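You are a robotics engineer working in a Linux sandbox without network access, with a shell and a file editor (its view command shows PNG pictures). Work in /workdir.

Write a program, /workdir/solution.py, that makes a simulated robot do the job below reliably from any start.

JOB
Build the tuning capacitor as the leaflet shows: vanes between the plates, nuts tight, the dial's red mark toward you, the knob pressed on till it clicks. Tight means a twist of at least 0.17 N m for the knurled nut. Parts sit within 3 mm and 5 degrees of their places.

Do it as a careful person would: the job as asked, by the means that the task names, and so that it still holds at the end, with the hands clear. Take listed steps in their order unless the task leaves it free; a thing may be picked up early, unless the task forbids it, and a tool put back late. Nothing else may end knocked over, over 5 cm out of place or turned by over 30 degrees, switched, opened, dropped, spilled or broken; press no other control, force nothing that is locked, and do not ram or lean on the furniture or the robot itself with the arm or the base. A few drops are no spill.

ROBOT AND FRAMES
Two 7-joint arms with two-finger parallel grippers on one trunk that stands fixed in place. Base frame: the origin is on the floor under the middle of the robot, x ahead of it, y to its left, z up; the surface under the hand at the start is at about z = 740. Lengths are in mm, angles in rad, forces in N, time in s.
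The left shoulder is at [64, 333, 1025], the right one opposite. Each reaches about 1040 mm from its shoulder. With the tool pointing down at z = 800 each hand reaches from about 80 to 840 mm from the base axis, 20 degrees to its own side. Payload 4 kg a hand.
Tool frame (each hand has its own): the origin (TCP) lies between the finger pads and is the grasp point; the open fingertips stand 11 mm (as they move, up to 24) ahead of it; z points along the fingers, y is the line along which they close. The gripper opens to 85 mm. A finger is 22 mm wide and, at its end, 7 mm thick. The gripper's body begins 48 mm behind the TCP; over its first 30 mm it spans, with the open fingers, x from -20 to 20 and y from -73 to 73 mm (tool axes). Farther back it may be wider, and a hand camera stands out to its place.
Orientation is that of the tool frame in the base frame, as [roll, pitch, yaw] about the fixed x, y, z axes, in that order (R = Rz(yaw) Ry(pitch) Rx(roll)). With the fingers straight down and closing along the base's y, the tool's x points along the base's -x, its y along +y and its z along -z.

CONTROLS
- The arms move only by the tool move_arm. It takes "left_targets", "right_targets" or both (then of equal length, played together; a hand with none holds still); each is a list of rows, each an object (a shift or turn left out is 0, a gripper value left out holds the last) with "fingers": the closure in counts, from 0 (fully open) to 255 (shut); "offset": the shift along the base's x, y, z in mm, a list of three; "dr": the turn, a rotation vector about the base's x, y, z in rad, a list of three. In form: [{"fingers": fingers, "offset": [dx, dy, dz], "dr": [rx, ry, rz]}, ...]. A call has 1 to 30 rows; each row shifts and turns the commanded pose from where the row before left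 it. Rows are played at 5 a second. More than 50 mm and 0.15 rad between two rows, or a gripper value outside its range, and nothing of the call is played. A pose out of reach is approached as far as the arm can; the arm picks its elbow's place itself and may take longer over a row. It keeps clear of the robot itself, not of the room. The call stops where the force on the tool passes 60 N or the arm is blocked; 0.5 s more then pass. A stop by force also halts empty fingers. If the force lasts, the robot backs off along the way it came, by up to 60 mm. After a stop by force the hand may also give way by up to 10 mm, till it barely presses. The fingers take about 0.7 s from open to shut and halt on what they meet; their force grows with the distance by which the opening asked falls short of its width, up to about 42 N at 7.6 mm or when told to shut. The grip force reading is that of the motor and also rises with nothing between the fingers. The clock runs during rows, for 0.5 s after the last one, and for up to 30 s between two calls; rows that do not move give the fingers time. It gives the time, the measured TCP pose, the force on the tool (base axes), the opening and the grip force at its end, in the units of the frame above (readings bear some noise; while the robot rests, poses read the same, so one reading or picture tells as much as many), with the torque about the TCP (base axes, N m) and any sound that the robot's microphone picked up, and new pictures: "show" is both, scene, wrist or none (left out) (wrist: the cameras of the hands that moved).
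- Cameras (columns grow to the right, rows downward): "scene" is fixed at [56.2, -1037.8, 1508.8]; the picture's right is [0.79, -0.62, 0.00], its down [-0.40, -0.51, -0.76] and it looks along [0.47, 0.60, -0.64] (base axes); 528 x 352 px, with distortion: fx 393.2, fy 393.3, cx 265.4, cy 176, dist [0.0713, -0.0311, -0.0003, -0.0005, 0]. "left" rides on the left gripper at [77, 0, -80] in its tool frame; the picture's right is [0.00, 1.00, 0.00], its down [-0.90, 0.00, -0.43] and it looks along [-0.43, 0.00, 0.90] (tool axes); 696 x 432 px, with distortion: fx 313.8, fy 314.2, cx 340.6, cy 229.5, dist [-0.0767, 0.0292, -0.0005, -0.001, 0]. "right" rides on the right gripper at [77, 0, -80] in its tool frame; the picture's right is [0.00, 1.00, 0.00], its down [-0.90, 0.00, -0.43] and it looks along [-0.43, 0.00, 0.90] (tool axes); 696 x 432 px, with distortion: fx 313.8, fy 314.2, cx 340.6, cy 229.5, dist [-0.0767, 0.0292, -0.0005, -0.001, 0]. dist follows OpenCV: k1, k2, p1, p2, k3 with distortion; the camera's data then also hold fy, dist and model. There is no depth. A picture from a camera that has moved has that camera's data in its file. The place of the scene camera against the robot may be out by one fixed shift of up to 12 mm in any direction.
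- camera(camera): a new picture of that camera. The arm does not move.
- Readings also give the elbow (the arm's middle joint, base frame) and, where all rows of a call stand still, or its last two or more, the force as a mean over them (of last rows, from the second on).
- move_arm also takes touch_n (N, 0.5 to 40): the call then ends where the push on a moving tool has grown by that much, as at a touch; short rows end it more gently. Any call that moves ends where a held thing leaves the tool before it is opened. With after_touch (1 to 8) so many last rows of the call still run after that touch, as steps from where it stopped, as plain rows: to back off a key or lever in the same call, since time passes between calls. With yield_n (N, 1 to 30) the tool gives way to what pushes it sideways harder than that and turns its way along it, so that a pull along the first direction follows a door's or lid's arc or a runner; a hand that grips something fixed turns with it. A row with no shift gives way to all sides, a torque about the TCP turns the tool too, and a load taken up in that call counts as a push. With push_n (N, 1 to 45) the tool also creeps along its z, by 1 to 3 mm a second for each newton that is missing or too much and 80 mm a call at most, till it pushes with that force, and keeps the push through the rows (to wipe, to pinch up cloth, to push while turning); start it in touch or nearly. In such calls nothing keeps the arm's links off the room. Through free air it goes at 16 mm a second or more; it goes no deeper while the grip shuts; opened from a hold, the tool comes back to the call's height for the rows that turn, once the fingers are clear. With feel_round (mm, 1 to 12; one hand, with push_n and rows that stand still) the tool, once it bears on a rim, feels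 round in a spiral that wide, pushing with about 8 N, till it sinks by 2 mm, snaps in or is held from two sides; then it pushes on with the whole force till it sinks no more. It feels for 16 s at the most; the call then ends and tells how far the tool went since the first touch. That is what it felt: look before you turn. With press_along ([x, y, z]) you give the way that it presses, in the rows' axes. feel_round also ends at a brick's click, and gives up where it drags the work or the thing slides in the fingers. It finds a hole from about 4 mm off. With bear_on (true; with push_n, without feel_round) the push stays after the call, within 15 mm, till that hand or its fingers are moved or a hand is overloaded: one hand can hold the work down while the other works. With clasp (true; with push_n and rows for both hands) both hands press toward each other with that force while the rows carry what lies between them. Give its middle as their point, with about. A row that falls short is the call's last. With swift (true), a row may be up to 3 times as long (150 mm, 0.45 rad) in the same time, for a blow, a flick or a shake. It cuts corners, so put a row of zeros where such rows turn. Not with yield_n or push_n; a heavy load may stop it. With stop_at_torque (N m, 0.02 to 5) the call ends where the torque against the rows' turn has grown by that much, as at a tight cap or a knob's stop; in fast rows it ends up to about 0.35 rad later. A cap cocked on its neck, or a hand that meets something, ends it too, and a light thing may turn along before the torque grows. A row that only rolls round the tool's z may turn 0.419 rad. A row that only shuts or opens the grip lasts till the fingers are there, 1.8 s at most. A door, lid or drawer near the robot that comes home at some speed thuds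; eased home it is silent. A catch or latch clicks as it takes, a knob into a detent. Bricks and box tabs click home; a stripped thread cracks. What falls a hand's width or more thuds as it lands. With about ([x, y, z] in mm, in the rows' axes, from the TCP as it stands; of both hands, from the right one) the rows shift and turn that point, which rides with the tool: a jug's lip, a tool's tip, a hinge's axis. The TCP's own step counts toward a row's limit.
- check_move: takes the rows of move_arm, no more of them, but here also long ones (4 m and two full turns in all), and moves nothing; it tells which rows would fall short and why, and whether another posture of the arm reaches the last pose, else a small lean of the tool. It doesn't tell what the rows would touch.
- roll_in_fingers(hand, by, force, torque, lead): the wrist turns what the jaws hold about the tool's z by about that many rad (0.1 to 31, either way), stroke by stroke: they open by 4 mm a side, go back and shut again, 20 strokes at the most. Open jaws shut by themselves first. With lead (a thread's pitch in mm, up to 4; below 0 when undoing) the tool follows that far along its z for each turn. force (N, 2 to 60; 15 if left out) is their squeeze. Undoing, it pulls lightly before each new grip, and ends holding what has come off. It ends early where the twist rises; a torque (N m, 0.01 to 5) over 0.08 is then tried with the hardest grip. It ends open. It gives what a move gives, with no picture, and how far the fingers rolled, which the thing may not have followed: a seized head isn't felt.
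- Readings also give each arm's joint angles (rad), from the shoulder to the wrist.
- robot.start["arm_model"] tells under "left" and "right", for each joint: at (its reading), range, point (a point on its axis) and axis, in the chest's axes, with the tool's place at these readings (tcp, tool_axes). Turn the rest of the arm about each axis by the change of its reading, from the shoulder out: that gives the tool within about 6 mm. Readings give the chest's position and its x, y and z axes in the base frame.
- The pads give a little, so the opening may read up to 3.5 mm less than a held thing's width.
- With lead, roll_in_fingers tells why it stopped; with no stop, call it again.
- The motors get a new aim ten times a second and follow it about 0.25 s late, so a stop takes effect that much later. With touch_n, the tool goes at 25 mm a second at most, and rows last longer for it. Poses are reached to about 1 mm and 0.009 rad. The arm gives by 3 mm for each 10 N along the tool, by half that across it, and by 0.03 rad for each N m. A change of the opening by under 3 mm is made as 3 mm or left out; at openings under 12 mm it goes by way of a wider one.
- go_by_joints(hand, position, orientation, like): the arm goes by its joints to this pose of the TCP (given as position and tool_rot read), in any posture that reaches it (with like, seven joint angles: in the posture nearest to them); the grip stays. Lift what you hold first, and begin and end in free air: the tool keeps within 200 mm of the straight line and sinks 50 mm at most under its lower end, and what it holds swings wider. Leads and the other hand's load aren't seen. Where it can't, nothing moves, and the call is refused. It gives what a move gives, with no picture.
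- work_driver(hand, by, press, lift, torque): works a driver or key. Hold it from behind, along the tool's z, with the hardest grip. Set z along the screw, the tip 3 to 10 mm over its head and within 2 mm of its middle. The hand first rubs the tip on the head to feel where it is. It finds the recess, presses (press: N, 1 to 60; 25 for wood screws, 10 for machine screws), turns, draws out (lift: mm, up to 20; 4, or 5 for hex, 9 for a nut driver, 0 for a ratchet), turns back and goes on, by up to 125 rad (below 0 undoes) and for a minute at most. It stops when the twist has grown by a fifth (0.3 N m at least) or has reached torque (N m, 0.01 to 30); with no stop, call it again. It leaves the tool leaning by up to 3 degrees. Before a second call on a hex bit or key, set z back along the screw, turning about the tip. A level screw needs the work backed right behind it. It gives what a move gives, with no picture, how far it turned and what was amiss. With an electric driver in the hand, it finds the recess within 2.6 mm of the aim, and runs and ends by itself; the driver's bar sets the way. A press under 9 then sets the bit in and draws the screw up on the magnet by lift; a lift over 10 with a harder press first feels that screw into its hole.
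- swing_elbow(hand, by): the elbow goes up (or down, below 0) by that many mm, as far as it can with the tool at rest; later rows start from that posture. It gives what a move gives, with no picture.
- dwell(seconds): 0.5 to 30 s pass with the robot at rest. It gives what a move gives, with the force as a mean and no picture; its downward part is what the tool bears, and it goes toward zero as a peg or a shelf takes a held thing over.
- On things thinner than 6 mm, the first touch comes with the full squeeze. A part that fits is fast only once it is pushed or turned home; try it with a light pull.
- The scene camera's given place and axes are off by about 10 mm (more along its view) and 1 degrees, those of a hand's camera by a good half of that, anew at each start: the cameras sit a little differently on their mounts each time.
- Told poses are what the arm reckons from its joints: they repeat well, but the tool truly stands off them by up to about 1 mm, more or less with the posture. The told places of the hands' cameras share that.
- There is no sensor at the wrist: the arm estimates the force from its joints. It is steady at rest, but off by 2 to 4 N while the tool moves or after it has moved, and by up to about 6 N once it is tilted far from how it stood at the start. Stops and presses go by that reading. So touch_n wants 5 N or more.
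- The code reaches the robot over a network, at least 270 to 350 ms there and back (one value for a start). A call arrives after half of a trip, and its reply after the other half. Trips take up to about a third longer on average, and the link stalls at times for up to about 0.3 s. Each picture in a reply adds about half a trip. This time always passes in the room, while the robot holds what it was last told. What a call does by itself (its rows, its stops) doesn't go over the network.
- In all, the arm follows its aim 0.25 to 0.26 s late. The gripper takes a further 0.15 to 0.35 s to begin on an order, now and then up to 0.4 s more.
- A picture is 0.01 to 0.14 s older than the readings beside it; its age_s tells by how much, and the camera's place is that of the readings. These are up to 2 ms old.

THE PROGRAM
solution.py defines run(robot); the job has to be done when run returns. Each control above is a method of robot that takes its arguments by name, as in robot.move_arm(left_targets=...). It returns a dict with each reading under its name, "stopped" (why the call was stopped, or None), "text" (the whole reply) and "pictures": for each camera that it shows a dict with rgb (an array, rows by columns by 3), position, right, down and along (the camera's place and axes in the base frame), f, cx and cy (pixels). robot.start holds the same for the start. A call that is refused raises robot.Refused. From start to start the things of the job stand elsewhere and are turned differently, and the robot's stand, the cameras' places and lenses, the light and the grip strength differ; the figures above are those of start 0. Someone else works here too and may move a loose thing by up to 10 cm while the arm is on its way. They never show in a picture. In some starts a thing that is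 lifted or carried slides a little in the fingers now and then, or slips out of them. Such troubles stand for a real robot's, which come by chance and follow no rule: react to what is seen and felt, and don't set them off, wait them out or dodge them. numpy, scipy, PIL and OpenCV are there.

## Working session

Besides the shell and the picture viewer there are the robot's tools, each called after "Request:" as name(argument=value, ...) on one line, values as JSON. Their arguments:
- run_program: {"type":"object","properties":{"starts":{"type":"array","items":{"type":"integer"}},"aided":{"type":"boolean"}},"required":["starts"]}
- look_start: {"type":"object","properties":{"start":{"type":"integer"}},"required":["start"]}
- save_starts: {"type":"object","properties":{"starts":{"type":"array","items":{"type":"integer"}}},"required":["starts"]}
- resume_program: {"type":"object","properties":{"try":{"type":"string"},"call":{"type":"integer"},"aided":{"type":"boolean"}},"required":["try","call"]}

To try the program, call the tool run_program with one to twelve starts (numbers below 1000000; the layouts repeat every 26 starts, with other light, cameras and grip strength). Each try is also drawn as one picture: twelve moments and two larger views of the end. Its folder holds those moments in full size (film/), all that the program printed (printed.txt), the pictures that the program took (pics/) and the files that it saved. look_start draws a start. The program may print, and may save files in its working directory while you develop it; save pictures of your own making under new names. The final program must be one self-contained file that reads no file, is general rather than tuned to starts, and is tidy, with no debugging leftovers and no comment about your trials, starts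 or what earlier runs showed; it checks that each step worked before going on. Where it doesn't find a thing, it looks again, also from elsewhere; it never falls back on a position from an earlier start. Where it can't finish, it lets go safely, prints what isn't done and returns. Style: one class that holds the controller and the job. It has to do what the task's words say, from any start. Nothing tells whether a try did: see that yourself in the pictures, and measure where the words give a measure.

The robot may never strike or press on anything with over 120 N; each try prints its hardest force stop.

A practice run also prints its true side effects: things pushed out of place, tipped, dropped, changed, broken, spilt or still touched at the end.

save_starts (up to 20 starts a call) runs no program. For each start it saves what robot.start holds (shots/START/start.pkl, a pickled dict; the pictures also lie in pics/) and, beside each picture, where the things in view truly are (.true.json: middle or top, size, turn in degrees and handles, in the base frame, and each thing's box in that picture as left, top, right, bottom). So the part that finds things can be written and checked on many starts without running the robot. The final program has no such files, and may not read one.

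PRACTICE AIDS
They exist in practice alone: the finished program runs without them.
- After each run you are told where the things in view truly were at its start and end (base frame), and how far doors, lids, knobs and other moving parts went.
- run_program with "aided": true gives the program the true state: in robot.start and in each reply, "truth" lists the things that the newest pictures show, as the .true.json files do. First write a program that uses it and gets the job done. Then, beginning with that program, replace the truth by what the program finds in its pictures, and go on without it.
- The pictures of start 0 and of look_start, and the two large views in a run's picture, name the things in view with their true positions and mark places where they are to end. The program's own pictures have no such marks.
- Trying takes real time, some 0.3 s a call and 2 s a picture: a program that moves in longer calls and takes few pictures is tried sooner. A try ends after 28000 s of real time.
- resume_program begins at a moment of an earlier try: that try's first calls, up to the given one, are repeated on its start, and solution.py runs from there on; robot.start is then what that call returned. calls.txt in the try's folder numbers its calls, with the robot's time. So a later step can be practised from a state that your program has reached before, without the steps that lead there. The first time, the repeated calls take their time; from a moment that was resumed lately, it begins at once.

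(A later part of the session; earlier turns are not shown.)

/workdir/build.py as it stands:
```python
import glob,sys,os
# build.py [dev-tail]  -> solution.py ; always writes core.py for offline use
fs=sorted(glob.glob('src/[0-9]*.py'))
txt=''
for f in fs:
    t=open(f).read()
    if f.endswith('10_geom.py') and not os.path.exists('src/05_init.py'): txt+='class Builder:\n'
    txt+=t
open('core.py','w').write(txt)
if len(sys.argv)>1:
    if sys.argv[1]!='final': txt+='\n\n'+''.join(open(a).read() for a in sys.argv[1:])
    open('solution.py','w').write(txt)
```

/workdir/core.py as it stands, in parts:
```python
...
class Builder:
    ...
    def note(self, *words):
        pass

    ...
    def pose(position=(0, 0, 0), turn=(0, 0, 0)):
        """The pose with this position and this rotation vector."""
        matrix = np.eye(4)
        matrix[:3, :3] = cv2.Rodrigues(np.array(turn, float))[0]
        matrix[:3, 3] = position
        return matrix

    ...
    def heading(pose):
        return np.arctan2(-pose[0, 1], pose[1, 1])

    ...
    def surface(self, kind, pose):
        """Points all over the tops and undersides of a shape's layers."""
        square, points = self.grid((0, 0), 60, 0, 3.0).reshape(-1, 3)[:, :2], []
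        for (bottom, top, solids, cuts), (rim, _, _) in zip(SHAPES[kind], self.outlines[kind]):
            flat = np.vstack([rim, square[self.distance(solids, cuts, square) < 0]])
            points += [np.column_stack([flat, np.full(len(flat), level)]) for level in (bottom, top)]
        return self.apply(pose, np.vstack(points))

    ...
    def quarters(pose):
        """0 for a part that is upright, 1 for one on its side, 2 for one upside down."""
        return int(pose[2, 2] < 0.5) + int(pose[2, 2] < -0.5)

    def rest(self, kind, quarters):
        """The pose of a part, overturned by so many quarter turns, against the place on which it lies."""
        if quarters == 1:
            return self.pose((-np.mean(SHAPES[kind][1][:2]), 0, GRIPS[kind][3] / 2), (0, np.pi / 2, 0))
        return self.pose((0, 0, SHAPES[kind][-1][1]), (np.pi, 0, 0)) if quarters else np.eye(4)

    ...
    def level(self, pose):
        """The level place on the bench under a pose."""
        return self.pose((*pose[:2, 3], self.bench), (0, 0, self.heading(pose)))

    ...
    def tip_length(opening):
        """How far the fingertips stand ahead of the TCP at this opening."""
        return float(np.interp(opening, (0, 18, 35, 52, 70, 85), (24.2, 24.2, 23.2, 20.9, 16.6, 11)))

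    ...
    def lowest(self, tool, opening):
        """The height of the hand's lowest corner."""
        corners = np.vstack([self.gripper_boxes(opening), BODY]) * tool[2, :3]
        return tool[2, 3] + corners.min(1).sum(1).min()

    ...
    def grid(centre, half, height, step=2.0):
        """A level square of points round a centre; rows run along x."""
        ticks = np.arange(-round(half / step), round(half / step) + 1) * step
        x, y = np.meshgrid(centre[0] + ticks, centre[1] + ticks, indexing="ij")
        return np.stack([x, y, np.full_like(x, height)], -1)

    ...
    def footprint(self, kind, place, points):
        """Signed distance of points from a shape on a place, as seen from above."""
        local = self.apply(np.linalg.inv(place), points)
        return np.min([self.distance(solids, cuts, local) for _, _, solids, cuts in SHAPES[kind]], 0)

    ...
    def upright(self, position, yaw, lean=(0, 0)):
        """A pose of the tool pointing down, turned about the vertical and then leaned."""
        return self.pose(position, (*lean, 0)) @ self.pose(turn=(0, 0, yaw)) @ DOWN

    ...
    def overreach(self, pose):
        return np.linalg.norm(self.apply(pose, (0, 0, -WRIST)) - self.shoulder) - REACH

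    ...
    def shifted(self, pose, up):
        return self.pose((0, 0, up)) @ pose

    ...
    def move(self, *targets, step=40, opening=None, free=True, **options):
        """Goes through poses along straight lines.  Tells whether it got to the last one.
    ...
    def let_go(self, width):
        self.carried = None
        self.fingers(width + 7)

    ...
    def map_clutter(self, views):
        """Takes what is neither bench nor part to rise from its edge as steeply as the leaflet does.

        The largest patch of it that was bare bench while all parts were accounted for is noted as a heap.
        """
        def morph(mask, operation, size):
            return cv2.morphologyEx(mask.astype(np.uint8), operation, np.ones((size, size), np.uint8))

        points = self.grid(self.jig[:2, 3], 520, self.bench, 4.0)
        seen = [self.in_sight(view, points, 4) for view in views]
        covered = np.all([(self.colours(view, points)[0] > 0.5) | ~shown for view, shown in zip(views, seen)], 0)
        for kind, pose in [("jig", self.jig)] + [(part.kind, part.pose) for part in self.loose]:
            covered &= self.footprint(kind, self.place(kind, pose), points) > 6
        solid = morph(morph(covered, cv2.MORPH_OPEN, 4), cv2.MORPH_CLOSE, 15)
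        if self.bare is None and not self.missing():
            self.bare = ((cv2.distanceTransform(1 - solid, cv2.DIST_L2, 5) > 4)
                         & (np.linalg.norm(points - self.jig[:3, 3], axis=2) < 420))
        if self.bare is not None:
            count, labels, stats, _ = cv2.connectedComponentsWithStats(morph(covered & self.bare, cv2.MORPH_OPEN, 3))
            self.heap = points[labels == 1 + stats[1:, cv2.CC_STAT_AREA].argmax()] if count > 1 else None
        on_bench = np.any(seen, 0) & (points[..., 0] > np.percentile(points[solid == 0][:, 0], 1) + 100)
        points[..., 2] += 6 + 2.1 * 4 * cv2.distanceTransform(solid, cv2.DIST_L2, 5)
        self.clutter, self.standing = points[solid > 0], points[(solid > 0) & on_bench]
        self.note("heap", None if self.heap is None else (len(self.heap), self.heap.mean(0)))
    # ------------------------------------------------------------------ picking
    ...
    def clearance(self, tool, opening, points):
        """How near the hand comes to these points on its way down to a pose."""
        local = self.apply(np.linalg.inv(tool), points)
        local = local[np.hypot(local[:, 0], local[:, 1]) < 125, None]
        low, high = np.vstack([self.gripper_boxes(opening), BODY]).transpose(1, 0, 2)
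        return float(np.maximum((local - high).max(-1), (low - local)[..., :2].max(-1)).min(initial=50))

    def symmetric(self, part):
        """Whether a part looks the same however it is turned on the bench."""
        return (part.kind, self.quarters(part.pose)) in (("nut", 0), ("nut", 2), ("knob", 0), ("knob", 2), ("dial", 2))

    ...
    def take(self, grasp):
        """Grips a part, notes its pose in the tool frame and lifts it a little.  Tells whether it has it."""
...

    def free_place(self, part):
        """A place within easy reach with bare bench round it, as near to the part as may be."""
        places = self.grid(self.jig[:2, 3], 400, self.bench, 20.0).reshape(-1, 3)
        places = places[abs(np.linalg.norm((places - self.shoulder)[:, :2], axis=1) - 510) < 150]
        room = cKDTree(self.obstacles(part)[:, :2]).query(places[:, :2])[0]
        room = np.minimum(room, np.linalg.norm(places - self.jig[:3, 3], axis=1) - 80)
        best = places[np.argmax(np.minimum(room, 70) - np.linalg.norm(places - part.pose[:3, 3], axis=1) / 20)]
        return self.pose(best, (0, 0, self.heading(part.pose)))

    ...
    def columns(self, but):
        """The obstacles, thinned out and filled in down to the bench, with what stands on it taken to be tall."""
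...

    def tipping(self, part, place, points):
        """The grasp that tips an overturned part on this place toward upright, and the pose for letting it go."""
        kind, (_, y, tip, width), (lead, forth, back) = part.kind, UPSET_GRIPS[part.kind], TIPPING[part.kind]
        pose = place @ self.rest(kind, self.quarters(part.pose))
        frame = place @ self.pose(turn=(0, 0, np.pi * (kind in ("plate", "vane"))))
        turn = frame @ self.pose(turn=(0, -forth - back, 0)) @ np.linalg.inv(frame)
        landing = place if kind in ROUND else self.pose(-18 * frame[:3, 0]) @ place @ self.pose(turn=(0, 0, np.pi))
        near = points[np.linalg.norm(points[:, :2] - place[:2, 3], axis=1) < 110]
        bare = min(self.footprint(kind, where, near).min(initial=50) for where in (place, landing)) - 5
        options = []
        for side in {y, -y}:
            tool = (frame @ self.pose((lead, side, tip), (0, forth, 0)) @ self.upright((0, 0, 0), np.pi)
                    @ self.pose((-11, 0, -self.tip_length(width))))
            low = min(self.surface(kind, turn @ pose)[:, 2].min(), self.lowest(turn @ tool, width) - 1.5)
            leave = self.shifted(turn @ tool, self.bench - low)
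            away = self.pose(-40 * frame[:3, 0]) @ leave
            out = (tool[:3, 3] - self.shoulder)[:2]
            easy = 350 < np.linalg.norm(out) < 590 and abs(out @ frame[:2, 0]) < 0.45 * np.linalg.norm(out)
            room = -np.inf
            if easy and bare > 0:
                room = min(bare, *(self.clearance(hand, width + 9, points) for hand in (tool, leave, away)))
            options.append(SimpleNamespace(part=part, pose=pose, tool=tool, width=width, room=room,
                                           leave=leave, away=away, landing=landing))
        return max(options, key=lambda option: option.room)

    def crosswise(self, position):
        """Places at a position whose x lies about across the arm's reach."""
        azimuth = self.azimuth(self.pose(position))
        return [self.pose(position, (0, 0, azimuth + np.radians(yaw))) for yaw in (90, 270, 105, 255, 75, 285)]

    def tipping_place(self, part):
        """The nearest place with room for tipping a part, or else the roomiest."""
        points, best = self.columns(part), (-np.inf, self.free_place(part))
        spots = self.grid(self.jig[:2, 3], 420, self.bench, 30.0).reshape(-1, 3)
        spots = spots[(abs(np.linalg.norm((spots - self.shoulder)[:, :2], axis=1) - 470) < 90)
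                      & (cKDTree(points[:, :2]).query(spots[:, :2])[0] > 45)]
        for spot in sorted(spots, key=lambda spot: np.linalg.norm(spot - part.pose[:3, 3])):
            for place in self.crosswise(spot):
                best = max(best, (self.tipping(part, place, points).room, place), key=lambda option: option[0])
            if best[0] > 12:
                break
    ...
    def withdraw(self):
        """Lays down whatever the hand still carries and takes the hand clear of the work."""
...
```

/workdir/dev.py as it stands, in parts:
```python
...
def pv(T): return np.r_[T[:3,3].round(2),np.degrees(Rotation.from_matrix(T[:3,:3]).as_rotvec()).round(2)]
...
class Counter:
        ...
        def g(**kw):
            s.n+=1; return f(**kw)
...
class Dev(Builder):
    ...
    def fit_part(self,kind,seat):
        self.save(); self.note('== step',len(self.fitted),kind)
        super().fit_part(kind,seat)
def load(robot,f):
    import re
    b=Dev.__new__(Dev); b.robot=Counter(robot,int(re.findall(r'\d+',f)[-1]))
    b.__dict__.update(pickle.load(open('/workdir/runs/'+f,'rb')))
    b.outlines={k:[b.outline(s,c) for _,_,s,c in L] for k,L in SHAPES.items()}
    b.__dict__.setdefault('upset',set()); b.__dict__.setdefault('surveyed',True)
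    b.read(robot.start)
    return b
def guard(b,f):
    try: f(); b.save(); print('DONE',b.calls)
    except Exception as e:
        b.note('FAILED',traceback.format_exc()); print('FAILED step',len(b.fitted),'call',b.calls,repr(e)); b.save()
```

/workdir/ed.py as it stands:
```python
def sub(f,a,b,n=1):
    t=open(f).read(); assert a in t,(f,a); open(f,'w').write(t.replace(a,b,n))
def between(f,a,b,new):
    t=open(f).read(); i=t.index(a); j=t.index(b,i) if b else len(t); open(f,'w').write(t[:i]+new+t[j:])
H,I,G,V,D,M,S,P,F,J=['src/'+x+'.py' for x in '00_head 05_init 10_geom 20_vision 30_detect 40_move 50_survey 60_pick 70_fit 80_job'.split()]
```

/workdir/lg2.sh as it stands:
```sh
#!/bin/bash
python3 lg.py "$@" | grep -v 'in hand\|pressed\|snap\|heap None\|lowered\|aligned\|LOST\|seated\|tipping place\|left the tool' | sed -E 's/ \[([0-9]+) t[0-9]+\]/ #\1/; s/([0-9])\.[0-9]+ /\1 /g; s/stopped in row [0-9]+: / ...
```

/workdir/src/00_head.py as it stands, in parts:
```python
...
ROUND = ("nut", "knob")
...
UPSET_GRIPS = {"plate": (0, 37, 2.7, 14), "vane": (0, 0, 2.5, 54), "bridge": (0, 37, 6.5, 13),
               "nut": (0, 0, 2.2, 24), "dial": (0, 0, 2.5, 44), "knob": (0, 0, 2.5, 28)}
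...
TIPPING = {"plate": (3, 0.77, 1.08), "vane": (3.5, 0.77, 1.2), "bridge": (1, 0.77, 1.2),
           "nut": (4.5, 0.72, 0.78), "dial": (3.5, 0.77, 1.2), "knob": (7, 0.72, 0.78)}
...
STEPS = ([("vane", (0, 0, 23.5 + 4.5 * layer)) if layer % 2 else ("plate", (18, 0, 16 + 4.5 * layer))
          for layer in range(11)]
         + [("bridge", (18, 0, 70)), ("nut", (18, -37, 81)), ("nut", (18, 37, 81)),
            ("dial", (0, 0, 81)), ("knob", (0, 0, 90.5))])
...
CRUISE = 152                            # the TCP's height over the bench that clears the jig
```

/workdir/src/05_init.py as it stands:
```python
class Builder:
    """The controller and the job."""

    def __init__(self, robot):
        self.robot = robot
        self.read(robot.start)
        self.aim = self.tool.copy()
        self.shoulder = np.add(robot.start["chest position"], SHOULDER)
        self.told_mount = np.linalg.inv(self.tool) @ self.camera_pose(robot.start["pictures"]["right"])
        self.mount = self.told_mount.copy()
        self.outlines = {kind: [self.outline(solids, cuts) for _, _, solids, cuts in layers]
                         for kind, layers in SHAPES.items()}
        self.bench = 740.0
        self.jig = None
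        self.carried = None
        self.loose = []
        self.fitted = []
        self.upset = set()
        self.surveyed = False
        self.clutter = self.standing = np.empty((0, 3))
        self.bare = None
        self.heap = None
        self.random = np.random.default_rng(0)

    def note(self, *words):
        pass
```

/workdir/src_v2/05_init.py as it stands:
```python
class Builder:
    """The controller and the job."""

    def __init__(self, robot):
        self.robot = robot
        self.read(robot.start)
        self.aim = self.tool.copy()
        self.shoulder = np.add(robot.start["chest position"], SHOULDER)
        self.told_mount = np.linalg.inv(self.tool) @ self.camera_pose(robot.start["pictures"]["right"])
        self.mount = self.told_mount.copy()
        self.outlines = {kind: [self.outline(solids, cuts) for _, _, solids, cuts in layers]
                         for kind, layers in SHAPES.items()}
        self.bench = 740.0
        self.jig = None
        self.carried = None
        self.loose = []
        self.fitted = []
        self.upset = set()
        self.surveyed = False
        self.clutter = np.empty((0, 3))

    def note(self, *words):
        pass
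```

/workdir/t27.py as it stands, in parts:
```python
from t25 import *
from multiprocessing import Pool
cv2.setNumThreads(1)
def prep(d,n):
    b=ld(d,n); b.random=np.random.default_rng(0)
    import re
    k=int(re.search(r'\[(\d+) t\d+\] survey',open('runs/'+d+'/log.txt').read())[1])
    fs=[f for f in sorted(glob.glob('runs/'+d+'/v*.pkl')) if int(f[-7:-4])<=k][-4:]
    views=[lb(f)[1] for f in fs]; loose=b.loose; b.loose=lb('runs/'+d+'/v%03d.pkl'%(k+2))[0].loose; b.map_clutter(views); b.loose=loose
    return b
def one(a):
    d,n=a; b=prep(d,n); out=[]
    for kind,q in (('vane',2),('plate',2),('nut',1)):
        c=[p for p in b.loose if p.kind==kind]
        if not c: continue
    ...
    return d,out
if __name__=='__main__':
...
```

```bash
cd /workdir && rm -rf src_v3 && cp -r src src_v3 && cat > tmp/e5.py <<'EOF'
from ed import *
sub(S,'''        on_bench = np.any(seen, 0) & (points[..., 0] > np.percentile(points[solid == 0][:, 0], 1) + 100)
        points[..., 2] += 6 + 2.1 * 4 * cv2.distanceTransform(solid, cv2.DIST_L2, 5)
        self.clutter, self.standing = points[solid > 0], points[(solid > 0) & on_bench]
''','''        front = points[..., 0] < np.percentile(points[solid == 0][:, 0], 1) + 100
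        rise = 6 + 2.1 * 4 * cv2.distanceTransform(solid, cv2.DIST_L2, 5)
        points[..., 2] += np.where(front, np.minimum(rise, 30), rise)
        self.clutter, self.standing = points[solid > 0], points[(solid > 0) & np.any(seen, 0) & ~front]
''')
sub(S,'''        """Takes what is neither bench nor part to rise from its edge as steeply as the leaflet does.

        The largest patch of it that was bare bench while all parts were accounted for is noted as a heap.
''','''        """Takes what is neither bench nor part to rise as steeply as the leaflet does, except at the bench's front.

        The largest patch of it that was bare bench while all parts were accounted for is noted as a heap.
''')
between(P,'    def tipping(self, part, place, points):',None,'''    def tipping(self, part, place, points):
        """The leaning grasp with which an overturned part on this place can be tipped toward upright."""
        kind, (_, y, tip, width), (lead, lean, _) = part.kind, UPSET_GRIPS[part.kind], TIPPING[part.kind]
        frame, options = place @ self.pose(turn=(0, 0, np.pi * (kind in ("plate", "vane")))), []
        across = -0.75 < np.cos(self.heading(frame) - self.azimuth(frame)) < 0.35
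        for side in {y, -y}:
            tool = (frame @ self.pose((lead, side, tip), (0, lean, 0)) @ self.upright((0, 0, 0), np.pi)
                    @ self.pose((-11, 0, -self.tip_length(width))))
            easy = across and -400 < self.overreach(tool) < -70
            options.append(SimpleNamespace(part=part, pose=place @ self.rest(kind, self.quarters(part.pose)),
                                           frame=frame, tool=tool, width=width,
                                           room=self.clearance(tool, width + 9, points) if easy else -np.inf))
        return max(options, key=lambda option: option.room)

    def turned(self, position, bearings):
        """Places at a position, turned either way from the arm's reach by these degrees."""
        azimuth = self.azimuth(self.pose(position))
        return [self.pose(position, (0, 0, azimuth + sign * turn)) for turn in np.radians(bearings) for sign in (1, -1)]

    def roomiest(self, part, points, bearings, room):
        """The nearest place on which the part lies free and room(place) is ample, or else the roomiest."""
        tree, best = cKDTree(points[:, :2]), (-np.inf, self.free_place(part))
        spots = self.easy_spots(30.0)
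        spots = spots[(tree.query(spots[:, :2])[0] > 35) & (np.linalg.norm(spots - self.jig[:3, 3], axis=1) > 130)]
        for spot in sorted(spots, key=lambda spot: np.linalg.norm(spot - part.pose[:3, 3])):
            near = points[tree.query_ball_point(spot[:2], 80)]
            for place in self.turned(spot, bearings):
                bare = self.footprint(part.kind, place, near).min(initial=50) - 10
                if bare > best[0]:
                    best = max(best, (min(bare, room(place)), place), key=lambda option: option[0])
            if best[0] > 12:
                break
        self.note("roomiest", *best)
        return best

    def tipping_place(self, part):
        points = self.columns(part)
        return self.roomiest(part, points, (90, 110, 70), lambda place: self.tipping(part, place, points).room)[1]

    def landing(self, grasp, points):
        """Where a part is best let go leaning the other way: the room there, the place, and the tool's pose."""
        kind, (_, forth, back) = grasp.part.kind, TIPPING[grasp.part.kind]
        turn = self.pose((0 if kind in ROUND else 18, 0, 0), (0, -forth - back, 0)) @ np.linalg.inv(grasp.frame)
        low = min(self.surface(kind, turn @ grasp.pose)[:, 2].min(), self.lowest(turn @ grasp.tool, grasp.width) - 1.5)
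        leave = self.shifted(turn @ grasp.tool, -low)

        def room(frame):
            if not -400 < self.overreach(frame @ leave) < -70:
                return -np.inf
            return min(self.clearance(frame @ self.pose((x, 0, 0)) @ leave, grasp.width + 9, points) for x in (0, -40))

        space, frame = self.roomiest(grasp.part, points, (7, 22, 37, 52, 67, 82), room)
        return space, frame, frame @ leave

    def tip_over(self, part):
        """Takes an overturned part where it lies and tips it toward upright.  Tells whether there was room to try."""
        place, points = self.place(part.kind, part.pose), self.columns(part)
        places = [self.level(place)]
        if self.symmetric(part):
            places = self.turned(places[0][:3, 3], (90, 105, 120, 135, 75))
        grasp = max((self.tipping(part, where, points) for where in places), key=lambda option: min(option.room, 12))
        self.note("tip over", part.kind, self.quarters(part.pose), place, grasp.room)
        if grasp.room < 3 or place[2, 2] < 0.995 or place[2, 3] > self.bench + 3:
            return False
        room, frame, leave = self.landing(grasp, points)
        if room < 3:
            raise RuntimeError(f"there is no room to right the {part.kind}")
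        if self.take(grasp):
            between = [where @ self.upright((0, 0, CRUISE), np.pi) for where in (grasp.frame, frame)]
            self.move(self.shifted(grasp.tool, 70), *between, self.shifted(leave, 90), self.shifted(leave, 20))
            self.move(leave, step=2, touch_n=8)
            self.note("tipped", np.linalg.inv(leave) @ self.tool, self.reply["right_joint angles"], self.reply["right_elbow"])
            self.let_go(grasp.width + 2)
            if part.kind in ROUND:
                part.pose = frame @ self.rest(part.kind, self.quarters(part.pose) - 1)
            else:
                self.move(self.pose(-40 * frame[:3, 0]) @ self.aim, step=4)
                part.pose = frame @ self.pose(turn=(0, 0, np.pi * (part.kind not in ("plate", "vane"))))
            self.loose.append(part)
        self.rise(CRUISE)
        return True
''')
sub(P,'''    def free_place(self, part):
        """A place within easy reach with bare bench round it, as near to the part as may be."""
        places = self.grid(self.jig[:2, 3], 400, self.bench, 20.0).reshape(-1, 3)
        places = places[abs(np.linalg.norm((places - self.shoulder)[:, :2], axis=1) - 510) < 150]
''','''    def easy_spots(self, step):
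        """Points of the bench round the jig that the arm reaches with ease."""
        spots = self.grid(self.jig[:2, 3], 420, self.bench, step).reshape(-1, 3)
        return spots[abs(np.linalg.norm((spots - self.shoulder)[:, :2], axis=1) - 510) < 150]

    def free_place(self, part):
        """A place within easy reach with bare bench round it, as near to the part as may be."""
        places = self.easy_spots(20.0)
''')
EOF
python3 tmp/e5.py 2>&1 || PYTHONPATH=. python3 tmp/e5.py; python3 build.py
cat > t29.py <<'EOF'
from t27 import *
def one(a):
    d,n=a; b=prep(d,n); out=[]
    for kind,q in (('vane',2),('plate',2),('bridge',2),('nut',1),('dial',2)):
        c=[p for p in b.loose if p.kind==kind]
        if not c: continue
        part=c[0]; old=part.pose; part.pose=b.level(old)@b.rest(kind,q); t0=time.time()
        pl=b.tipping_place(part); part.pose=pl@b.rest(kind,q); P=b.columns(part); g=b.tipping(part,pl,P); t1=time.time()
        r,f,l=b.landing(g,P)
        out.append('\n  %s take %.0f %s %.0fs leave %.0f %s %.0fs'%(kind,g.room,pv(pl)[[0,1,5]].round().tolist(),t1-t0,r,pv(f)[[0,1,5]].round().tolist(),time.time()-t1)); part.pose=old
    return d,out
if __name__=='__main__':
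    n=int(sys.argv[1])
    for r in Pool(2).imap(one,[('024_start%d'%s,n) for s in range(26,38)]): print(r[0],*r[1])
EOF
python3 t29.py 1
```

```text
024_start26 
  vane take 25 [346.0, -610.0, 46.0] 0s leave 16 [256.0, -640.0, -124.0] 0s 
  plate take 14 [586.0, -400.0, -97.0] 0s leave 13 [646.0, -460.0, -19.0] 0s 
  bridge take 16 [406.0, -460.0, 50.0] 0s leave 12 [406.0, -460.0, 32.0] 0s 
  nut take 22 [526.0, -790.0, -154.0] 0s leave 27 [526.0, -790.0, 23.0] 0s 
  dial take 23 [586.0, -730.0, 73.0] 0s leave 13 [496.0, -820.0, 4.0] 0s
024_start27 
  vane take 22 [436.0, -700.0, 26.0] 0s leave 12 [316.0, -730.0, -94.0] 1s 
  plate take 20 [586.0, -400.0, -117.0] 0s leave 12 [646.0, -400.0, 15.0] 0s 
  bridge take 47 [376.0, -580.0, -128.0] 0s leave 17 [376.0, -580.0, 44.0] 0s 
  nut take 41 [376.0, -790.0, -145.0] 0s leave 37 [376.0, -790.0, -33.0] 0s 
  dial take 19 [616.0, -670.0, -141.0] 0s leave 12 [316.0, -730.0, -94.0] 1s
024_start28 
  vane take 12 [435.0, -680.0, 47.0] 0s leave 16 [315.0, -740.0, -95.0] 1s 
  plate take 13 [435.0, -170.0, 114.0] 0s leave 16 [255.0, -650.0, -110.0] 1s 
  bridge take 15 [525.0, -320.0, 112.0] 0s leave 15 [255.0, -710.0, -115.0] 2s 
  nut take 27 [405.0, -620.0, -150.0] 0s leave 25 [405.0, -620.0, 12.0] 0s 
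  dial take 13 [585.0, -710.0, -146.0] 0s leave 15 [315.0, -740.0, -95.0] 2s
024_start29 
  vane take 17 [515.0, -620.0, 38.0] 0s leave 13 [335.0, -620.0, -98.0] 1s 
  plate take 17 [545.0, -320.0, -68.0] 0s leave 15 [395.0, -470.0, 60.0] 0s 
  bridge take 47 [425.0, -380.0, -97.0] 0s leave 17 [425.0, -380.0, 45.0] 0s 
  nut take 39 [425.0, -650.0, -111.0] 0s leave 36 [425.0, -650.0, 41.0] 0s 
  dial take 19 [515.0, -710.0, -150.0] 0s leave 22 [395.0, -800.0, -76.0] 1s
024_start30 
  vane take 38 [394.0, -561.0, 76.0] 0s leave 12 [394.0, -531.0, 51.0] 0s 
  plate take 15 [574.0, -291.0, 75.0] 0s leave 30 [454.0, -651.0, 28.0] 0s 
  bridge take 37 [424.0, -441.0, -126.0] 0s leave 16 [484.0, -351.0, 35.0] 0s 
  nut take 22 [574.0, -741.0, 72.0] 0s leave 17 [574.0, -741.0, -31.0] 0s 
  dial take 19 [574.0, -741.0, -148.0] 0s leave 25 [514.0, -711.0, -3.0] 0s
024_start31 
  vane take 16 [485.0, -680.0, 31.0] 0s leave 12 [305.0, -680.0, -122.0] 2s 
  plate take 23 [635.0, -170.0, 86.0] 0s leave 14 [635.0, -260.0, 59.0] 1s 
  bridge take 50 [395.0, -470.0, -92.0] 0s leave 13 [395.0, -470.0, 60.0] 0s 
  nut take 25 [425.0, -770.0, -160.0] 0s leave 40 [425.0, -770.0, -43.0] 0s 
  dial take 28 [455.0, -680.0, -131.0] 0s leave 16 [305.0, -710.0, -124.0] 2s
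024_start32 
  vane take 20 [515.0, -709.0, -130.0] 0s leave 22 [395.0, -679.0, -83.0] 1s 
  plate take 35 [455.0, -319.0, -68.0] 0s leave 17 [455.0, -319.0, 69.0] 0s 
  bridge take 16 [545.0, -319.0, -108.0] 0s leave 17 [395.0, -529.0, 52.0] 0s 
  nut take 50 [425.0, -739.0, -158.0] 0s leave 40 [425.0, -739.0, -70.0] 0s 
  dial take 16 [455.0, -679.0, -131.0] 0s leave 12 [425.0, -679.0, -81.0] 0s
024_start33 
  vane take 38 [425.0, -590.0, -105.0] 0s leave 33 [425.0, -590.0, -87.0] 0s 
  plate take 34 [485.0, -290.0, 76.0] 0s leave 24 [455.0, -290.0, 58.0] 0s 
  bridge take 41 [455.0, -410.0, 79.0] 0s leave 26 [455.0, -410.0, 71.0] 0s 
  nut take 39 [365.0, -650.0, -116.0] 0s leave 18 [365.0, -650.0, -98.0] 0s 
  dial take 12 [455.0, -680.0, -151.0] 0s leave 13 [425.0, -800.0, -45.0] 1s
024_start34 
  vane take 35 [456.0, -730.0, 25.0] 0s leave 14 [456.0, -730.0, -67.0] 0s 
  plate take 27 [486.0, -400.0, -79.0] 0s leave 15 [456.0, -400.0, 57.0] 0s 
  bridge take 50 [426.0, -520.0, -117.0] 0s leave 17 [426.0, -520.0, 40.0] 0s 
  nut take 17 [546.0, -670.0, -125.0] 0s leave 19 [456.0, -670.0, -3.0] 0s 
  dial take 16 [426.0, -670.0, -153.0] 0s leave 12 [396.0, -670.0, -82.0] 0s
024_start35 
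  vane take 34 [395.0, -531.0, 59.0] 0s leave 13 [395.0, -531.0, 51.0] 0s 
  plate take 16 [605.0, -321.0, -69.0] 0s leave 13 [605.0, -321.0, 38.0] 0s 
  bridge take 18 [575.0, -321.0, -109.0] 0s leave 13 [365.0, -651.0, -98.0] 1s 
  nut take 27 [365.0, -711.0, 59.0] 0s leave 25 [365.0, -711.0, -88.0] 0s 
  dial take 21 [485.0, -801.0, 62.0] 0s leave 16 [485.0, -831.0, -28.0] 0s
024_start36 
  vane take 40 [424.0, -560.0, 58.0] 0s leave 12 [424.0, -560.0, 50.0] 0s 
  plate take 22 [454.0, -320.0, 72.0] 0s leave 21 [424.0, -320.0, -65.0] 0s 
  bridge take 43 [454.0, -410.0, -121.0] 0s leave 14 [424.0, -410.0, 40.0] 0s 
  nut take 17 [544.0, -770.0, -152.0] 0s leave 14 [544.0, -770.0, 10.0] 0s 
  dial take 18 [514.0, -620.0, -102.0] 0s leave 17 [334.0, -620.0, -98.0] 1s
024_start37 
  vane take 14 [455.0, -530.0, -97.0] 0s leave 12 [455.0, -530.0, 25.0] 0s 
  plate take 12 [545.0, -320.0, 72.0] 0s leave 14 [305.0, -620.0, -131.0] 0s 
  bridge take 28 [425.0, -320.0, -68.0] 0s leave 13 [425.0, -320.0, 54.0] 0s 
  nut take 23 [545.0, -770.0, -152.0] 0s leave 15 [515.0, -800.0, -113.0] 0s 
  dial take 14 [575.0, -740.0, -148.0] 0s leave 16 [365.0, -800.0, -79.0] 1s
```

```bash
cd /workdir && for s in 38 39 40 41 42; do echo "== $s"; ls runs/025_start$s/state* | sed 's/.*state//; s/.pkl//' | sort -n | tr '\n' ' '; echo; W=130 ./lg2.sh 025_start$s | grep -n 'DROP\|== step\|FAILED' | tail -4; W=170 ./lg2.sh 025_start$s | grep -A5 DROP | tail -6; done
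```

```text
== 38
18 63 101 151 172 193 271 320 341 362 604 
2: 1 vane #71 DROP vane jig [437 -479.6]
5: 2 plate #109 DROP plate part [449 -648.6]
8: 5 vane #201 DROP vane part [665 -647.7]
 5 vane #201 DROP vane part [665 -647.7]
 5 vane #202    >  (heard: thud) F (-0 -0 0.4) w 84 at [665 -647 151.9]
 5 vane #222 survey 10 (knob) 10 ((vane 0 1 [639 -637 743 5 -34 -20]))
 5 vane #250 survey 10 (knob) 10 ((vane 0 1 [639 -637 742 4 -34 -20.2]))
 6 plate #299 survey 10 (knob) 9 ((vane 0 1 [639 -637 743 4 -35 -20]))
 9 vane #372 approach vane [638 -637 745 4 -33 -19.9] [641 -638 745 3 -33 -20.4] 1 38 0 6
== 39
18 47 68 129 167 188 209 230 251 288 620 
2: 2 plate #76 DROP plate part [476 -331.6]
6: 3 vane #137 DROP vane jig [644 -563.4]
 3 vane #137 DROP vane jig [644 -563.4]
 3 vane #138    >  (heard: thud) F (-1 -1 1.4) w 84 at [643 -563 151.8]
 3 vane #146 survey 4 () 13 ((vane 2 1 [684 -567 739 0 0 173.9]))
 8 plate #267 survey 4 () 8 ((vane 2 1 [684 -566 739 0 0 173.8]))
 9 vane #290 tip over vane 2 [684 -567 739 0 0 174.8] -inf
 9 vane #297 set down vane [424 -589 739 0 0 54.8] [-0 -1 -0 0 -0 0.1]
== 40
18 88 109 150 199 220 272 293 314 335 447 
2: 0 plate #34 DROP plate jig [565 -389.3]
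15: 3 vane #158 DROP vane part [446 -591.9]
19: 5 vane #228 DROP vane part [652 -601.4]
 5 vane #228 DROP vane part [652 -601.4]
 5 vane #229    >  (heard: thud) F (-0 -0 0.8) w 84 at [652 -601 151.9]
 5 vane #249 survey 10 (dial) 10 ((plate 2 1 [531 -394 739 0 0 -84.9]) (vane 0 1 [650 -607 745 -0 -22 99.7]))
 5 vane #251 approach vane [650 -607 745 -0 -22 99.7] None None 42 0 10
 9 vane #355 survey 10 (dial) 6 ((plate 2 1 [531 -394 739 0 0 -85]) (vane 0 1 [650 -607 746 -0 -22 99.7]))
 9 vane #357 approach vane [650 -607 746 -0 -22 99.7] None None 39 0 6
== 41
18 58 79 100 138 159 236 257 445 
3: 3 vane #108 DROP vane jig [469 -512.2]
6: 5 vane #167 DROP vane part [383 -653.4]
 5 vane #167 DROP vane part [383 -653.4]
 5 vane #168    >  (heard: thud) F (-1 -0 1.4) w 85 at [383 -653 152.1]
 5 vane #176 survey 4 () 11 ((vane 2 1 [359 -653 739 0 0 -160.5]) (vane 0 1 [488 -509 745 -2 -50 4]))
 5 vane #191    > TOUCH () F (0 0 0.7) w 17 at [524 -471 114.7]
 5 vane #193    > TOUCH () F (-1 -1 1.3) w 17 at [524 -471 114.7]
 5 vane #195    > TOUCH () F (-0 -1 2.1) w 17 at [524 -471 114.5]
== 42
18 51 116 137 158 233 254 407 428 449 566 
2: 1 vane #59 DROP vane jig [606 -576.9]
102: 4 plate #166 DROP plate part [496 -625]
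208: 6 plate #262 DROP plate part [689 -688.4]
 6 plate #262 DROP plate part [689 -688.4]
 6 plate #263    >  (heard: thud stops so far: 3) F (0 0 1.6) w 84 at [699 -663 152.2]
 6 plate #264    >  (stops so far: 3) F (-0 -0 1.8) w 84 at [621 -248 206.8]
 6 plate #265    >  (stops so far: 3) F (-0 -0 1.8) w 84 at [621 -249 206.7]
 6 plate #266    >  (stops so far: 3) F (0 0 1.3) w 84 at [622 -419 207.4]
 6 plate #267    >  (stops so far: 3) F (0 -0 1.5) w 84 at [622 -419 207.5]
```

```bash
cd /workdir && cat > tail_r.py <<'EOF'
STATES=['025_start38/state362.pkl','025_start39/state288.pkl','025_start40/state335.pkl','025_start41/state257.pkl','025_start42/state449.pkl']
def run(robot):
    f=min(STATES,key=lambda f:np.linalg.norm(pickle.load(open('/workdir/runs/'+f,'rb'))['tool'][:3,3]-robot.start['right_position']))
    print(f); b=load(robot,f)
    for k,v in dict(standing=np.empty((0,3)),bare=None,heap=None,random=np.random.default_rng(0)).items(): b.__dict__.setdefault(k,v)
    b.surveyed=False; b.heap=None
    def go():
        for kind,seat in STEPS[len(b.fitted):]: b.fit_part(kind,seat)
        b.withdraw()
    guard(b,go)
EOF
python3 build.py dev.py tail_r.py; python3 -c "
import pickle
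for f in ['025_start38/state362.pkl','025_start39/state288.pkl','025_start40/state335.pkl','025_start41/state257.pkl','025_start42/state449.pkl']:
    s=pickle.load(open('runs/'+f,'rb')); print(f,s['tool'][:3,3].round(1),len(s['fitted']))
"; sed -n 285,291p runs/025_start39/calls.txt | cut -c1-120
```

```text
025_start38/state362.pkl [ 542.5 -443.4  885.3] 9
025_start39/state288.pkl [ 593.2 -443.6  884.9] 9
025_start40/state335.pkl [ 592.6 -445.1  885.1] 9
025_start41/state257.pkl [ 543.5 -496.9  884.1] 7
025_start42/state449.pkl [ 643.5 -443.6  884.6] 9
285 580.9 s move_arm
286 582.7 s move_arm
287 584.5 s move_arm
288 585.5 s move_arm
289 589.6 s move_arm
290 590.6 s move_arm
291 592.6 s move_arm
```

Request:
resume_program(try="025_start39", call=288)

```text
start 39: the program ran to its end; ended at 1679 s after 293 calls; force stops 0; side effects: none; picture: runs/026_start39/film.png
truly, at the start (base frame, mm): stator plate middle [481.0, -332.0, 745.0], turned -102.0 degrees; rotor vane middle [449.0, -580.0, 745.0], turned -107.0 degrees; stator plate middle [405.0, -274.0, 745.0], turned -69.0 degrees; rotor vane middle [530.0, -622.0, 745.0], turned -83.0 degrees; stator plate middle [568.0, -344.0, 745.0], turned -83.0 degrees; rotor vane middle [591.0, -578.0, 745.0], turned -80.0 degrees; stator plate middle [527.0, -190.0, 745.0], turned -80.0 degrees; rotor vane middle [594.0, -652.0, 745.0], turned -98.0 degrees; stator plate middle [668.0, -366.0, 745.0], turned -91.0 degrees; rotor vane middle [666.0, -582.0, 745.0], turned -96.0 degrees; stator plate middle [663.0, -237.0, 745.0], turned -57.0 degrees; ceramic bridge middle [458.0, -477.0, 746.0], turned -103.0 degrees; tuning dial middle [684.0, -683.0, 745.0], turned 0.0 degrees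; knurled nut middle [468.0, -681.0, 748.0], turned 79.0 degrees; knurled nut middle [524.0, -740.0, 748.0], turned 127.0 degrees; tuning knob middle [601.0, -739.0, 749.0], turned 67.0 degrees
truly, at the end (base frame, mm): stator plate middle [593.0, -470.0, 778.0], turned -90.0 degrees; rotor vane middle [584.0, -470.0, 790.0], turned -90.0 degrees; stator plate middle [593.0, -470.0, 805.0], turned -90.0 degrees; rotor vane middle [584.0, -470.0, 781.0], turned -90.0 degrees; stator plate middle [593.0, -470.0, 760.0], turned -90.0 degrees; rotor vane middle [584.0, -470.0, 772.0], turned -90.0 degrees; stator plate middle [593.0, -470.0, 796.0], turned -89.0 degrees; rotor vane middle [584.0, -470.0, 799.0], turned -90.0 degrees; stator plate middle [593.0, -470.0, 769.0], turned -90.0 degrees; rotor vane middle [584.0, -470.0, 808.0], turned -91.0 degrees; stator plate middle [593.0, -470.0, 787.0], turned -90.0 degrees; ceramic bridge middle [584.0, -470.0, 815.0], turned -90.0 degrees; tuning dial middle [575.0, -470.0, 825.0], turned -89.0 degrees; knurled nut middle [593.0, -507.0, 829.0], turned -158.0 degrees; knurled nut middle [593.0, -433.0, 829.0], turned -72.0 degrees; tuning knob middle [575.0, -470.0, 840.0], turned -101.0 degrees
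025_start39/state288.pkl
DONE 581
```

```bash
cd /workdir && W=190 ./lg2.sh 026_start39 | head -40
```

```text
===== 026_start39
 9 vane #296 survey 4 () 7 ((vane 2 1 [684 -566 739 0 0 174]))
 9 vane #298 tip over vane 2 [684 -567 739 0 0 174.6] -inf
 9 vane #303 roomiest 17 [664 -589 739 0 0 47]
 9 vane #305 set down vane [664 -589 739 0 0 47] [1 0 -0 0 -0 -0.1]
 9 vane #309 tip over vane 2 [664 -591 739 0 0 41.1] 19.3
 9 vane #309 roomiest 12 [664 -589 739 0 0 29]
 9 vane #324 survey 4 () 7 ((vane 2 1 [718 -582 739 0 0 96.3]))
 9 vane #326 tip over vane 2 [718 -583 739 0 0 96.4] -inf
 9 vane #331 roomiest 17 [664 -589 739 0 0 47]
 9 vane #333 set down vane [664 -589 739 0 0 47] [0 -0 -0 0 0 0.4]
 9 vane #337 tip over vane 2 [665 -590 739 0 0 46.5] 16.9
 9 vane #337 roomiest 13 [664 -589 739 0 0 29]
 9 vane #351 survey 4 () 7 ((vane 2 1 [665 -589 739 0 0 30]))
 9 vane #353 tip over vane 2 [665 -590 739 0 0 30.3] 18.6
 9 vane #353 roomiest 12 [664 -589 739 0 0 29]
 9 vane #362 tipped [0 -0 -0 0 0 0.1] (-1 1 -0 1 -0 0 2.1) (142 -742 1052.0)
 9 vane #367 approach vane [664 -589 739 0 0 29] [658 -593 739 0 0 29.2] 1 39 0 7
 12 nut #444 heap (24 [600 -401 739.5])
 12 nut #444 survey 4 () 4 ()
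 12 nut #459    > TOUCH () F (-0 -1 2.1) w 23 at [593 -507 112.9]
 13 nut #492    > TOUCH () F (-0 -1 1.0) w 23 at [593 -432 112.6]
 15 knob #553 heap (47 [602 -396 739.5])
 15 knob #553 survey 4 () 1 ()
```

Request:
resume_program(try="025_start41", call=257)

```text
start 41: the program ran to its end; ended at 2185 s after 565 calls; force stops 0; side effects: none; picture: runs/027_start41/film.png
truly, at the start (base frame, mm): stator plate middle [424.0, -339.0, 745.0], turned -92.0 degrees; rotor vane middle [425.0, -551.0, 745.0], turned -85.0 degrees; stator plate middle [460.0, -187.0, 745.0], turned -104.0 degrees; rotor vane middle [464.0, -625.0, 745.0], turned -82.0 degrees; stator plate middle [499.0, -339.0, 745.0], turned -91.0 degrees; rotor vane middle [552.0, -583.0, 745.0], turned -85.0 degrees; stator plate middle [523.0, -196.0, 745.0], turned -93.0 degrees; rotor vane middle [526.0, -687.0, 745.0], turned -101.0 degrees; stator plate middle [599.0, -321.0, 745.0], turned -152.0 degrees; rotor vane middle [666.0, -589.0, 745.0], turned -98.0 degrees; stator plate middle [699.0, -239.0, 745.0], turned 15.0 degrees; ceramic bridge middle [636.0, -473.0, 746.0], turned -85.0 degrees; tuning dial middle [665.0, -693.0, 745.0], turned -3.0 degrees; knurled nut middle [473.0, -760.0, 748.0], turned -155.0 degrees; knurled nut middle [401.0, -650.0, 748.0], turned 83.0 degrees; tuning knob middle [560.0, -759.0, 749.0], turned 123.0 degrees
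truly, at the end (base frame, mm): stator plate middle [543.0, -470.0, 778.0], turned -90.0 degrees; rotor vane middle [533.0, -470.0, 808.0], turned -90.0 degrees; stator plate middle [543.0, -470.0, 805.0], turned -90.0 degrees; rotor vane middle [534.0, -470.0, 781.0], turned -90.0 degrees; stator plate middle [543.0, -470.0, 760.0], turned -90.0 degrees; rotor vane middle [534.0, -470.0, 772.0], turned -90.0 degrees; stator plate middle [543.0, -470.0, 787.0], turned -90.0 degrees; rotor vane middle [534.0, -470.0, 790.0], turned -90.0 degrees; stator plate middle [543.0, -470.0, 769.0], turned -90.0 degrees; rotor vane middle [534.0, -470.0, 799.0], turned -90.0 degrees; stator plate middle [543.0, -470.0, 796.0], turned -90.0 degrees; ceramic bridge middle [534.0, -470.0, 815.0], turned -90.0 degrees; tuning dial middle [525.0, -470.0, 825.0], turned -89.0 degrees; knurled nut middle [543.0, -433.0, 829.0], turned -9.0 degrees; knurled nut middle [543.0, -507.0, 829.0], turned -170.0 degrees; tuning knob middle [525.0, -470.0, 840.0], turned -17.0 degrees
025_start41/state257.pkl
DONE 822
```

Request:
resume_program(try="025_start42", call=449)

```text
start 42: the program ran to its end; ended at 2271 s after 267 calls; force stops 0; side effects: none; picture: runs/028_start42/film.png
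truly, at the start (base frame, mm): stator plate middle [513.0, -354.0, 745.0], turned -52.0 degrees; rotor vane middle [522.0, -550.0, 745.0], turned -108.0 degrees; stator plate middle [460.0, -238.0, 745.0], turned -82.0 degrees; rotor vane middle [500.0, -688.0, 745.0], turned -63.0 degrees; stator plate middle [645.0, -338.0, 745.0], turned -91.0 degrees; rotor vane middle [611.0, -590.0, 745.0], turned -64.0 degrees; stator plate middle [639.0, -206.0, 745.0], turned -112.0 degrees; rotor vane middle [565.0, -708.0, 745.0], turned -98.0 degrees; stator plate middle [732.0, -401.0, 745.0], turned -92.0 degrees; rotor vane middle [708.0, -595.0, 745.0], turned 148.0 degrees; stator plate middle [729.0, -201.0, 745.0], turned -91.0 degrees; ceramic bridge middle [499.0, -447.0, 746.0], turned -166.0 degrees; tuning dial middle [687.0, -687.0, 745.0], turned -1.0 degrees; knurled nut middle [437.0, -692.0, 748.0], turned -165.0 degrees; knurled nut middle [502.0, -621.0, 748.0], turned 89.0 degrees; tuning knob middle [698.0, -769.0, 749.0], turned 68.0 degrees
truly, at the end (base frame, mm): stator plate middle [643.0, -470.0, 778.0], turned -90.0 degrees; rotor vane middle [634.0, -470.0, 772.0], turned -90.0 degrees; stator plate middle [643.0, -470.0, 796.0], turned -90.0 degrees; rotor vane middle [634.0, -470.0, 799.0], turned -90.0 degrees; stator plate middle [643.0, -470.0, 769.0], turned -91.0 degrees; rotor vane middle [634.0, -470.0, 808.0], turned -90.0 degrees; stator plate middle [643.0, -470.0, 787.0], turned -90.0 degrees; rotor vane middle [633.0, -470.0, 790.0], turned -90.0 degrees; stator plate middle [643.0, -470.0, 760.0], turned -90.0 degrees; rotor vane middle [633.0, -470.0, 781.0], turned -90.0 degrees; stator plate middle [643.0, -470.0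, 805.0], turned -90.0 degrees; ceramic bridge middle [634.0, -470.0, 815.0], turned -90.0 degrees; tuning dial middle [625.0, -470.0, 825.0], turned -90.0 degrees; knurled nut middle [643.0, -433.0, 829.0], turned 24.0 degrees; knurled nut middle [643.0, -507.0, 829.0], turned 180.0 degrees; tuning knob middle [625.0, -470.0, 840.0], turned -72.0 degrees
025_start42/state449.pkl
DONE 716
```

Request:
resume_program(try="025_start38", call=362)

```text
start 38: the program ran to its end; ended at 1907 s after 227 calls; force stops 0; side effects: none; picture: runs/029_start38/film.png
truly, at the start (base frame, mm): stator plate middle [416.0, -373.0, 745.0], turned -87.0 degrees; rotor vane middle [445.0, -574.0, 745.0], turned -116.0 degrees; stator plate middle [429.0, -249.0, 745.0], turned -116.0 degrees; rotor vane middle [463.0, -653.0, 745.0], turned -104.0 degrees; stator plate middle [512.0, -316.0, 745.0], turned -107.0 degrees; rotor vane middle [436.0, -475.0, 745.0], turned -59.0 degrees; stator plate middle [547.0, -200.0, 745.0], turned 80.0 degrees; rotor vane middle [542.0, -607.0, 745.0], turned -105.0 degrees; stator plate middle [654.0, -362.0, 745.0], turned -32.0 degrees; rotor vane middle [664.0, -570.0, 745.0], turned -124.0 degrees; stator plate middle [671.0, -228.0, 745.0], turned -109.0 degrees; ceramic bridge middle [325.0, -485.0, 746.0], turned 115.0 degrees; tuning dial middle [575.0, -698.0, 745.0], turned -42.0 degrees; knurled nut middle [545.0, -792.0, 748.0], turned 103.0 degrees; knurled nut middle [393.0, -691.0, 748.0], turned 120.0 degrees; tuning knob middle [673.0, -643.0, 749.0], turned 165.0 degrees
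truly, at the end (base frame, mm): stator plate middle [543.0, -470.0, 760.0], turned -90.0 degrees; rotor vane middle [534.0, -470.0, 781.0], turned -91.0 degrees; stator plate middle [543.0, -470.0, 787.0], turned -90.0 degrees; rotor vane middle [534.0, -470.0, 799.0], turned -90.0 degrees; stator plate middle [543.0, -469.0, 778.0], turned -90.0 degrees; rotor vane middle [534.0, -470.0, 772.0], turned -90.0 degrees; stator plate middle [543.0, -470.0, 796.0], turned -90.0 degrees; rotor vane middle [534.0, -470.0, 808.0], turned -90.0 degrees; stator plate middle [544.0, -470.0, 769.0], turned -90.0 degrees; rotor vane middle [534.0, -470.0, 790.0], turned -90.0 degrees; stator plate middle [543.0, -470.0, 805.0], turned -91.0 degrees; ceramic bridge middle [535.0, -470.0, 815.0], turned -90.0 degrees; tuning dial middle [525.0, -470.0, 825.0], turned -89.0 degrees; knurled nut middle [543.0, -433.0, 829.0], turned -84.0 degrees; knurled nut middle [543.0, -507.0, 829.0], turned -131.0 degrees; tuning knob middle [525.0, -470.0, 840.0], turned 12.0 degrees
025_start38/state362.pkl
DONE 589
```

Request:
resume_program(try="025_start40", call=335)

```text
start 40: the program ran to its end; ended at 1926 s after 279 calls; force stops 0; side effects: none; picture: runs/030_start40/film.png
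truly, at the start (base frame, mm): stator plate middle [458.0, -348.0, 745.0], turned -101.0 degrees; rotor vane middle [471.0, -594.0, 745.0], turned -83.0 degrees; stator plate middle [491.0, -194.0, 745.0], turned -110.0 degrees; rotor vane middle [506.0, -716.0, 745.0], turned -97.0 degrees; stator plate middle [570.0, -341.0, 745.0], turned -63.0 degrees; rotor vane middle [686.0, -498.0, 745.0], turned -100.0 degrees; stator plate middle [598.0, -217.0, 745.0], turned -97.0 degrees; rotor vane middle [584.0, -660.0, 745.0], turned 19.0 degrees; stator plate middle [671.0, -352.0, 745.0], turned 173.0 degrees; rotor vane middle [580.0, -584.0, 745.0], turned 99.0 degrees; stator plate middle [673.0, -218.0, 745.0], turned -90.0 degrees; ceramic bridge middle [451.0, -493.0, 746.0], turned 40.0 degrees; tuning dial middle [659.0, -596.0, 745.0], turned 4.0 degrees; knurled nut middle [432.0, -682.0, 748.0], turned 72.0 degrees; knurled nut middle [565.0, -741.0, 748.0], turned 95.0 degrees; tuning knob middle [640.0, -750.0, 749.0], turned 108.0 degrees
truly, at the end (base frame, mm): stator plate middle [593.0, -470.0, 778.0], turned -90.0 degrees; rotor vane middle [583.0, -470.0, 799.0], turned -90.0 degrees; stator plate middle [593.0, -470.0, 796.0], turned -90.0 degrees; rotor vane middle [584.0, -470.0, 790.0], turned -90.0 degrees; stator plate middle [593.0, -470.0, 805.0], turned -91.0 degrees; rotor vane middle [583.0, -470.0, 772.0], turned -91.0 degrees; stator plate middle [593.0, -470.0, 769.0], turned -91.0 degrees; rotor vane middle [584.0, -470.0, 808.0], turned -90.0 degrees; stator plate middle [593.0, -470.0, 760.0], turned -90.0 degrees; rotor vane middle [584.0, -470.0, 781.0], turned -89.0 degrees; stator plate middle [593.0, -470.0, 787.0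], turned -90.0 degrees; ceramic bridge middle [584.0, -470.0, 815.0], turned -90.0 degrees; tuning dial middle [575.0, -470.0, 825.0], turned -89.0 degrees; knurled nut middle [593.0, -507.0, 829.0], turned 172.0 degrees; knurled nut middle [593.0, -433.0, 829.0], turned -110.0 degrees; tuning knob middle [575.0, -470.0, 840.0], turned -33.0 degrees
025_start40/state335.pkl
DONE 614
```

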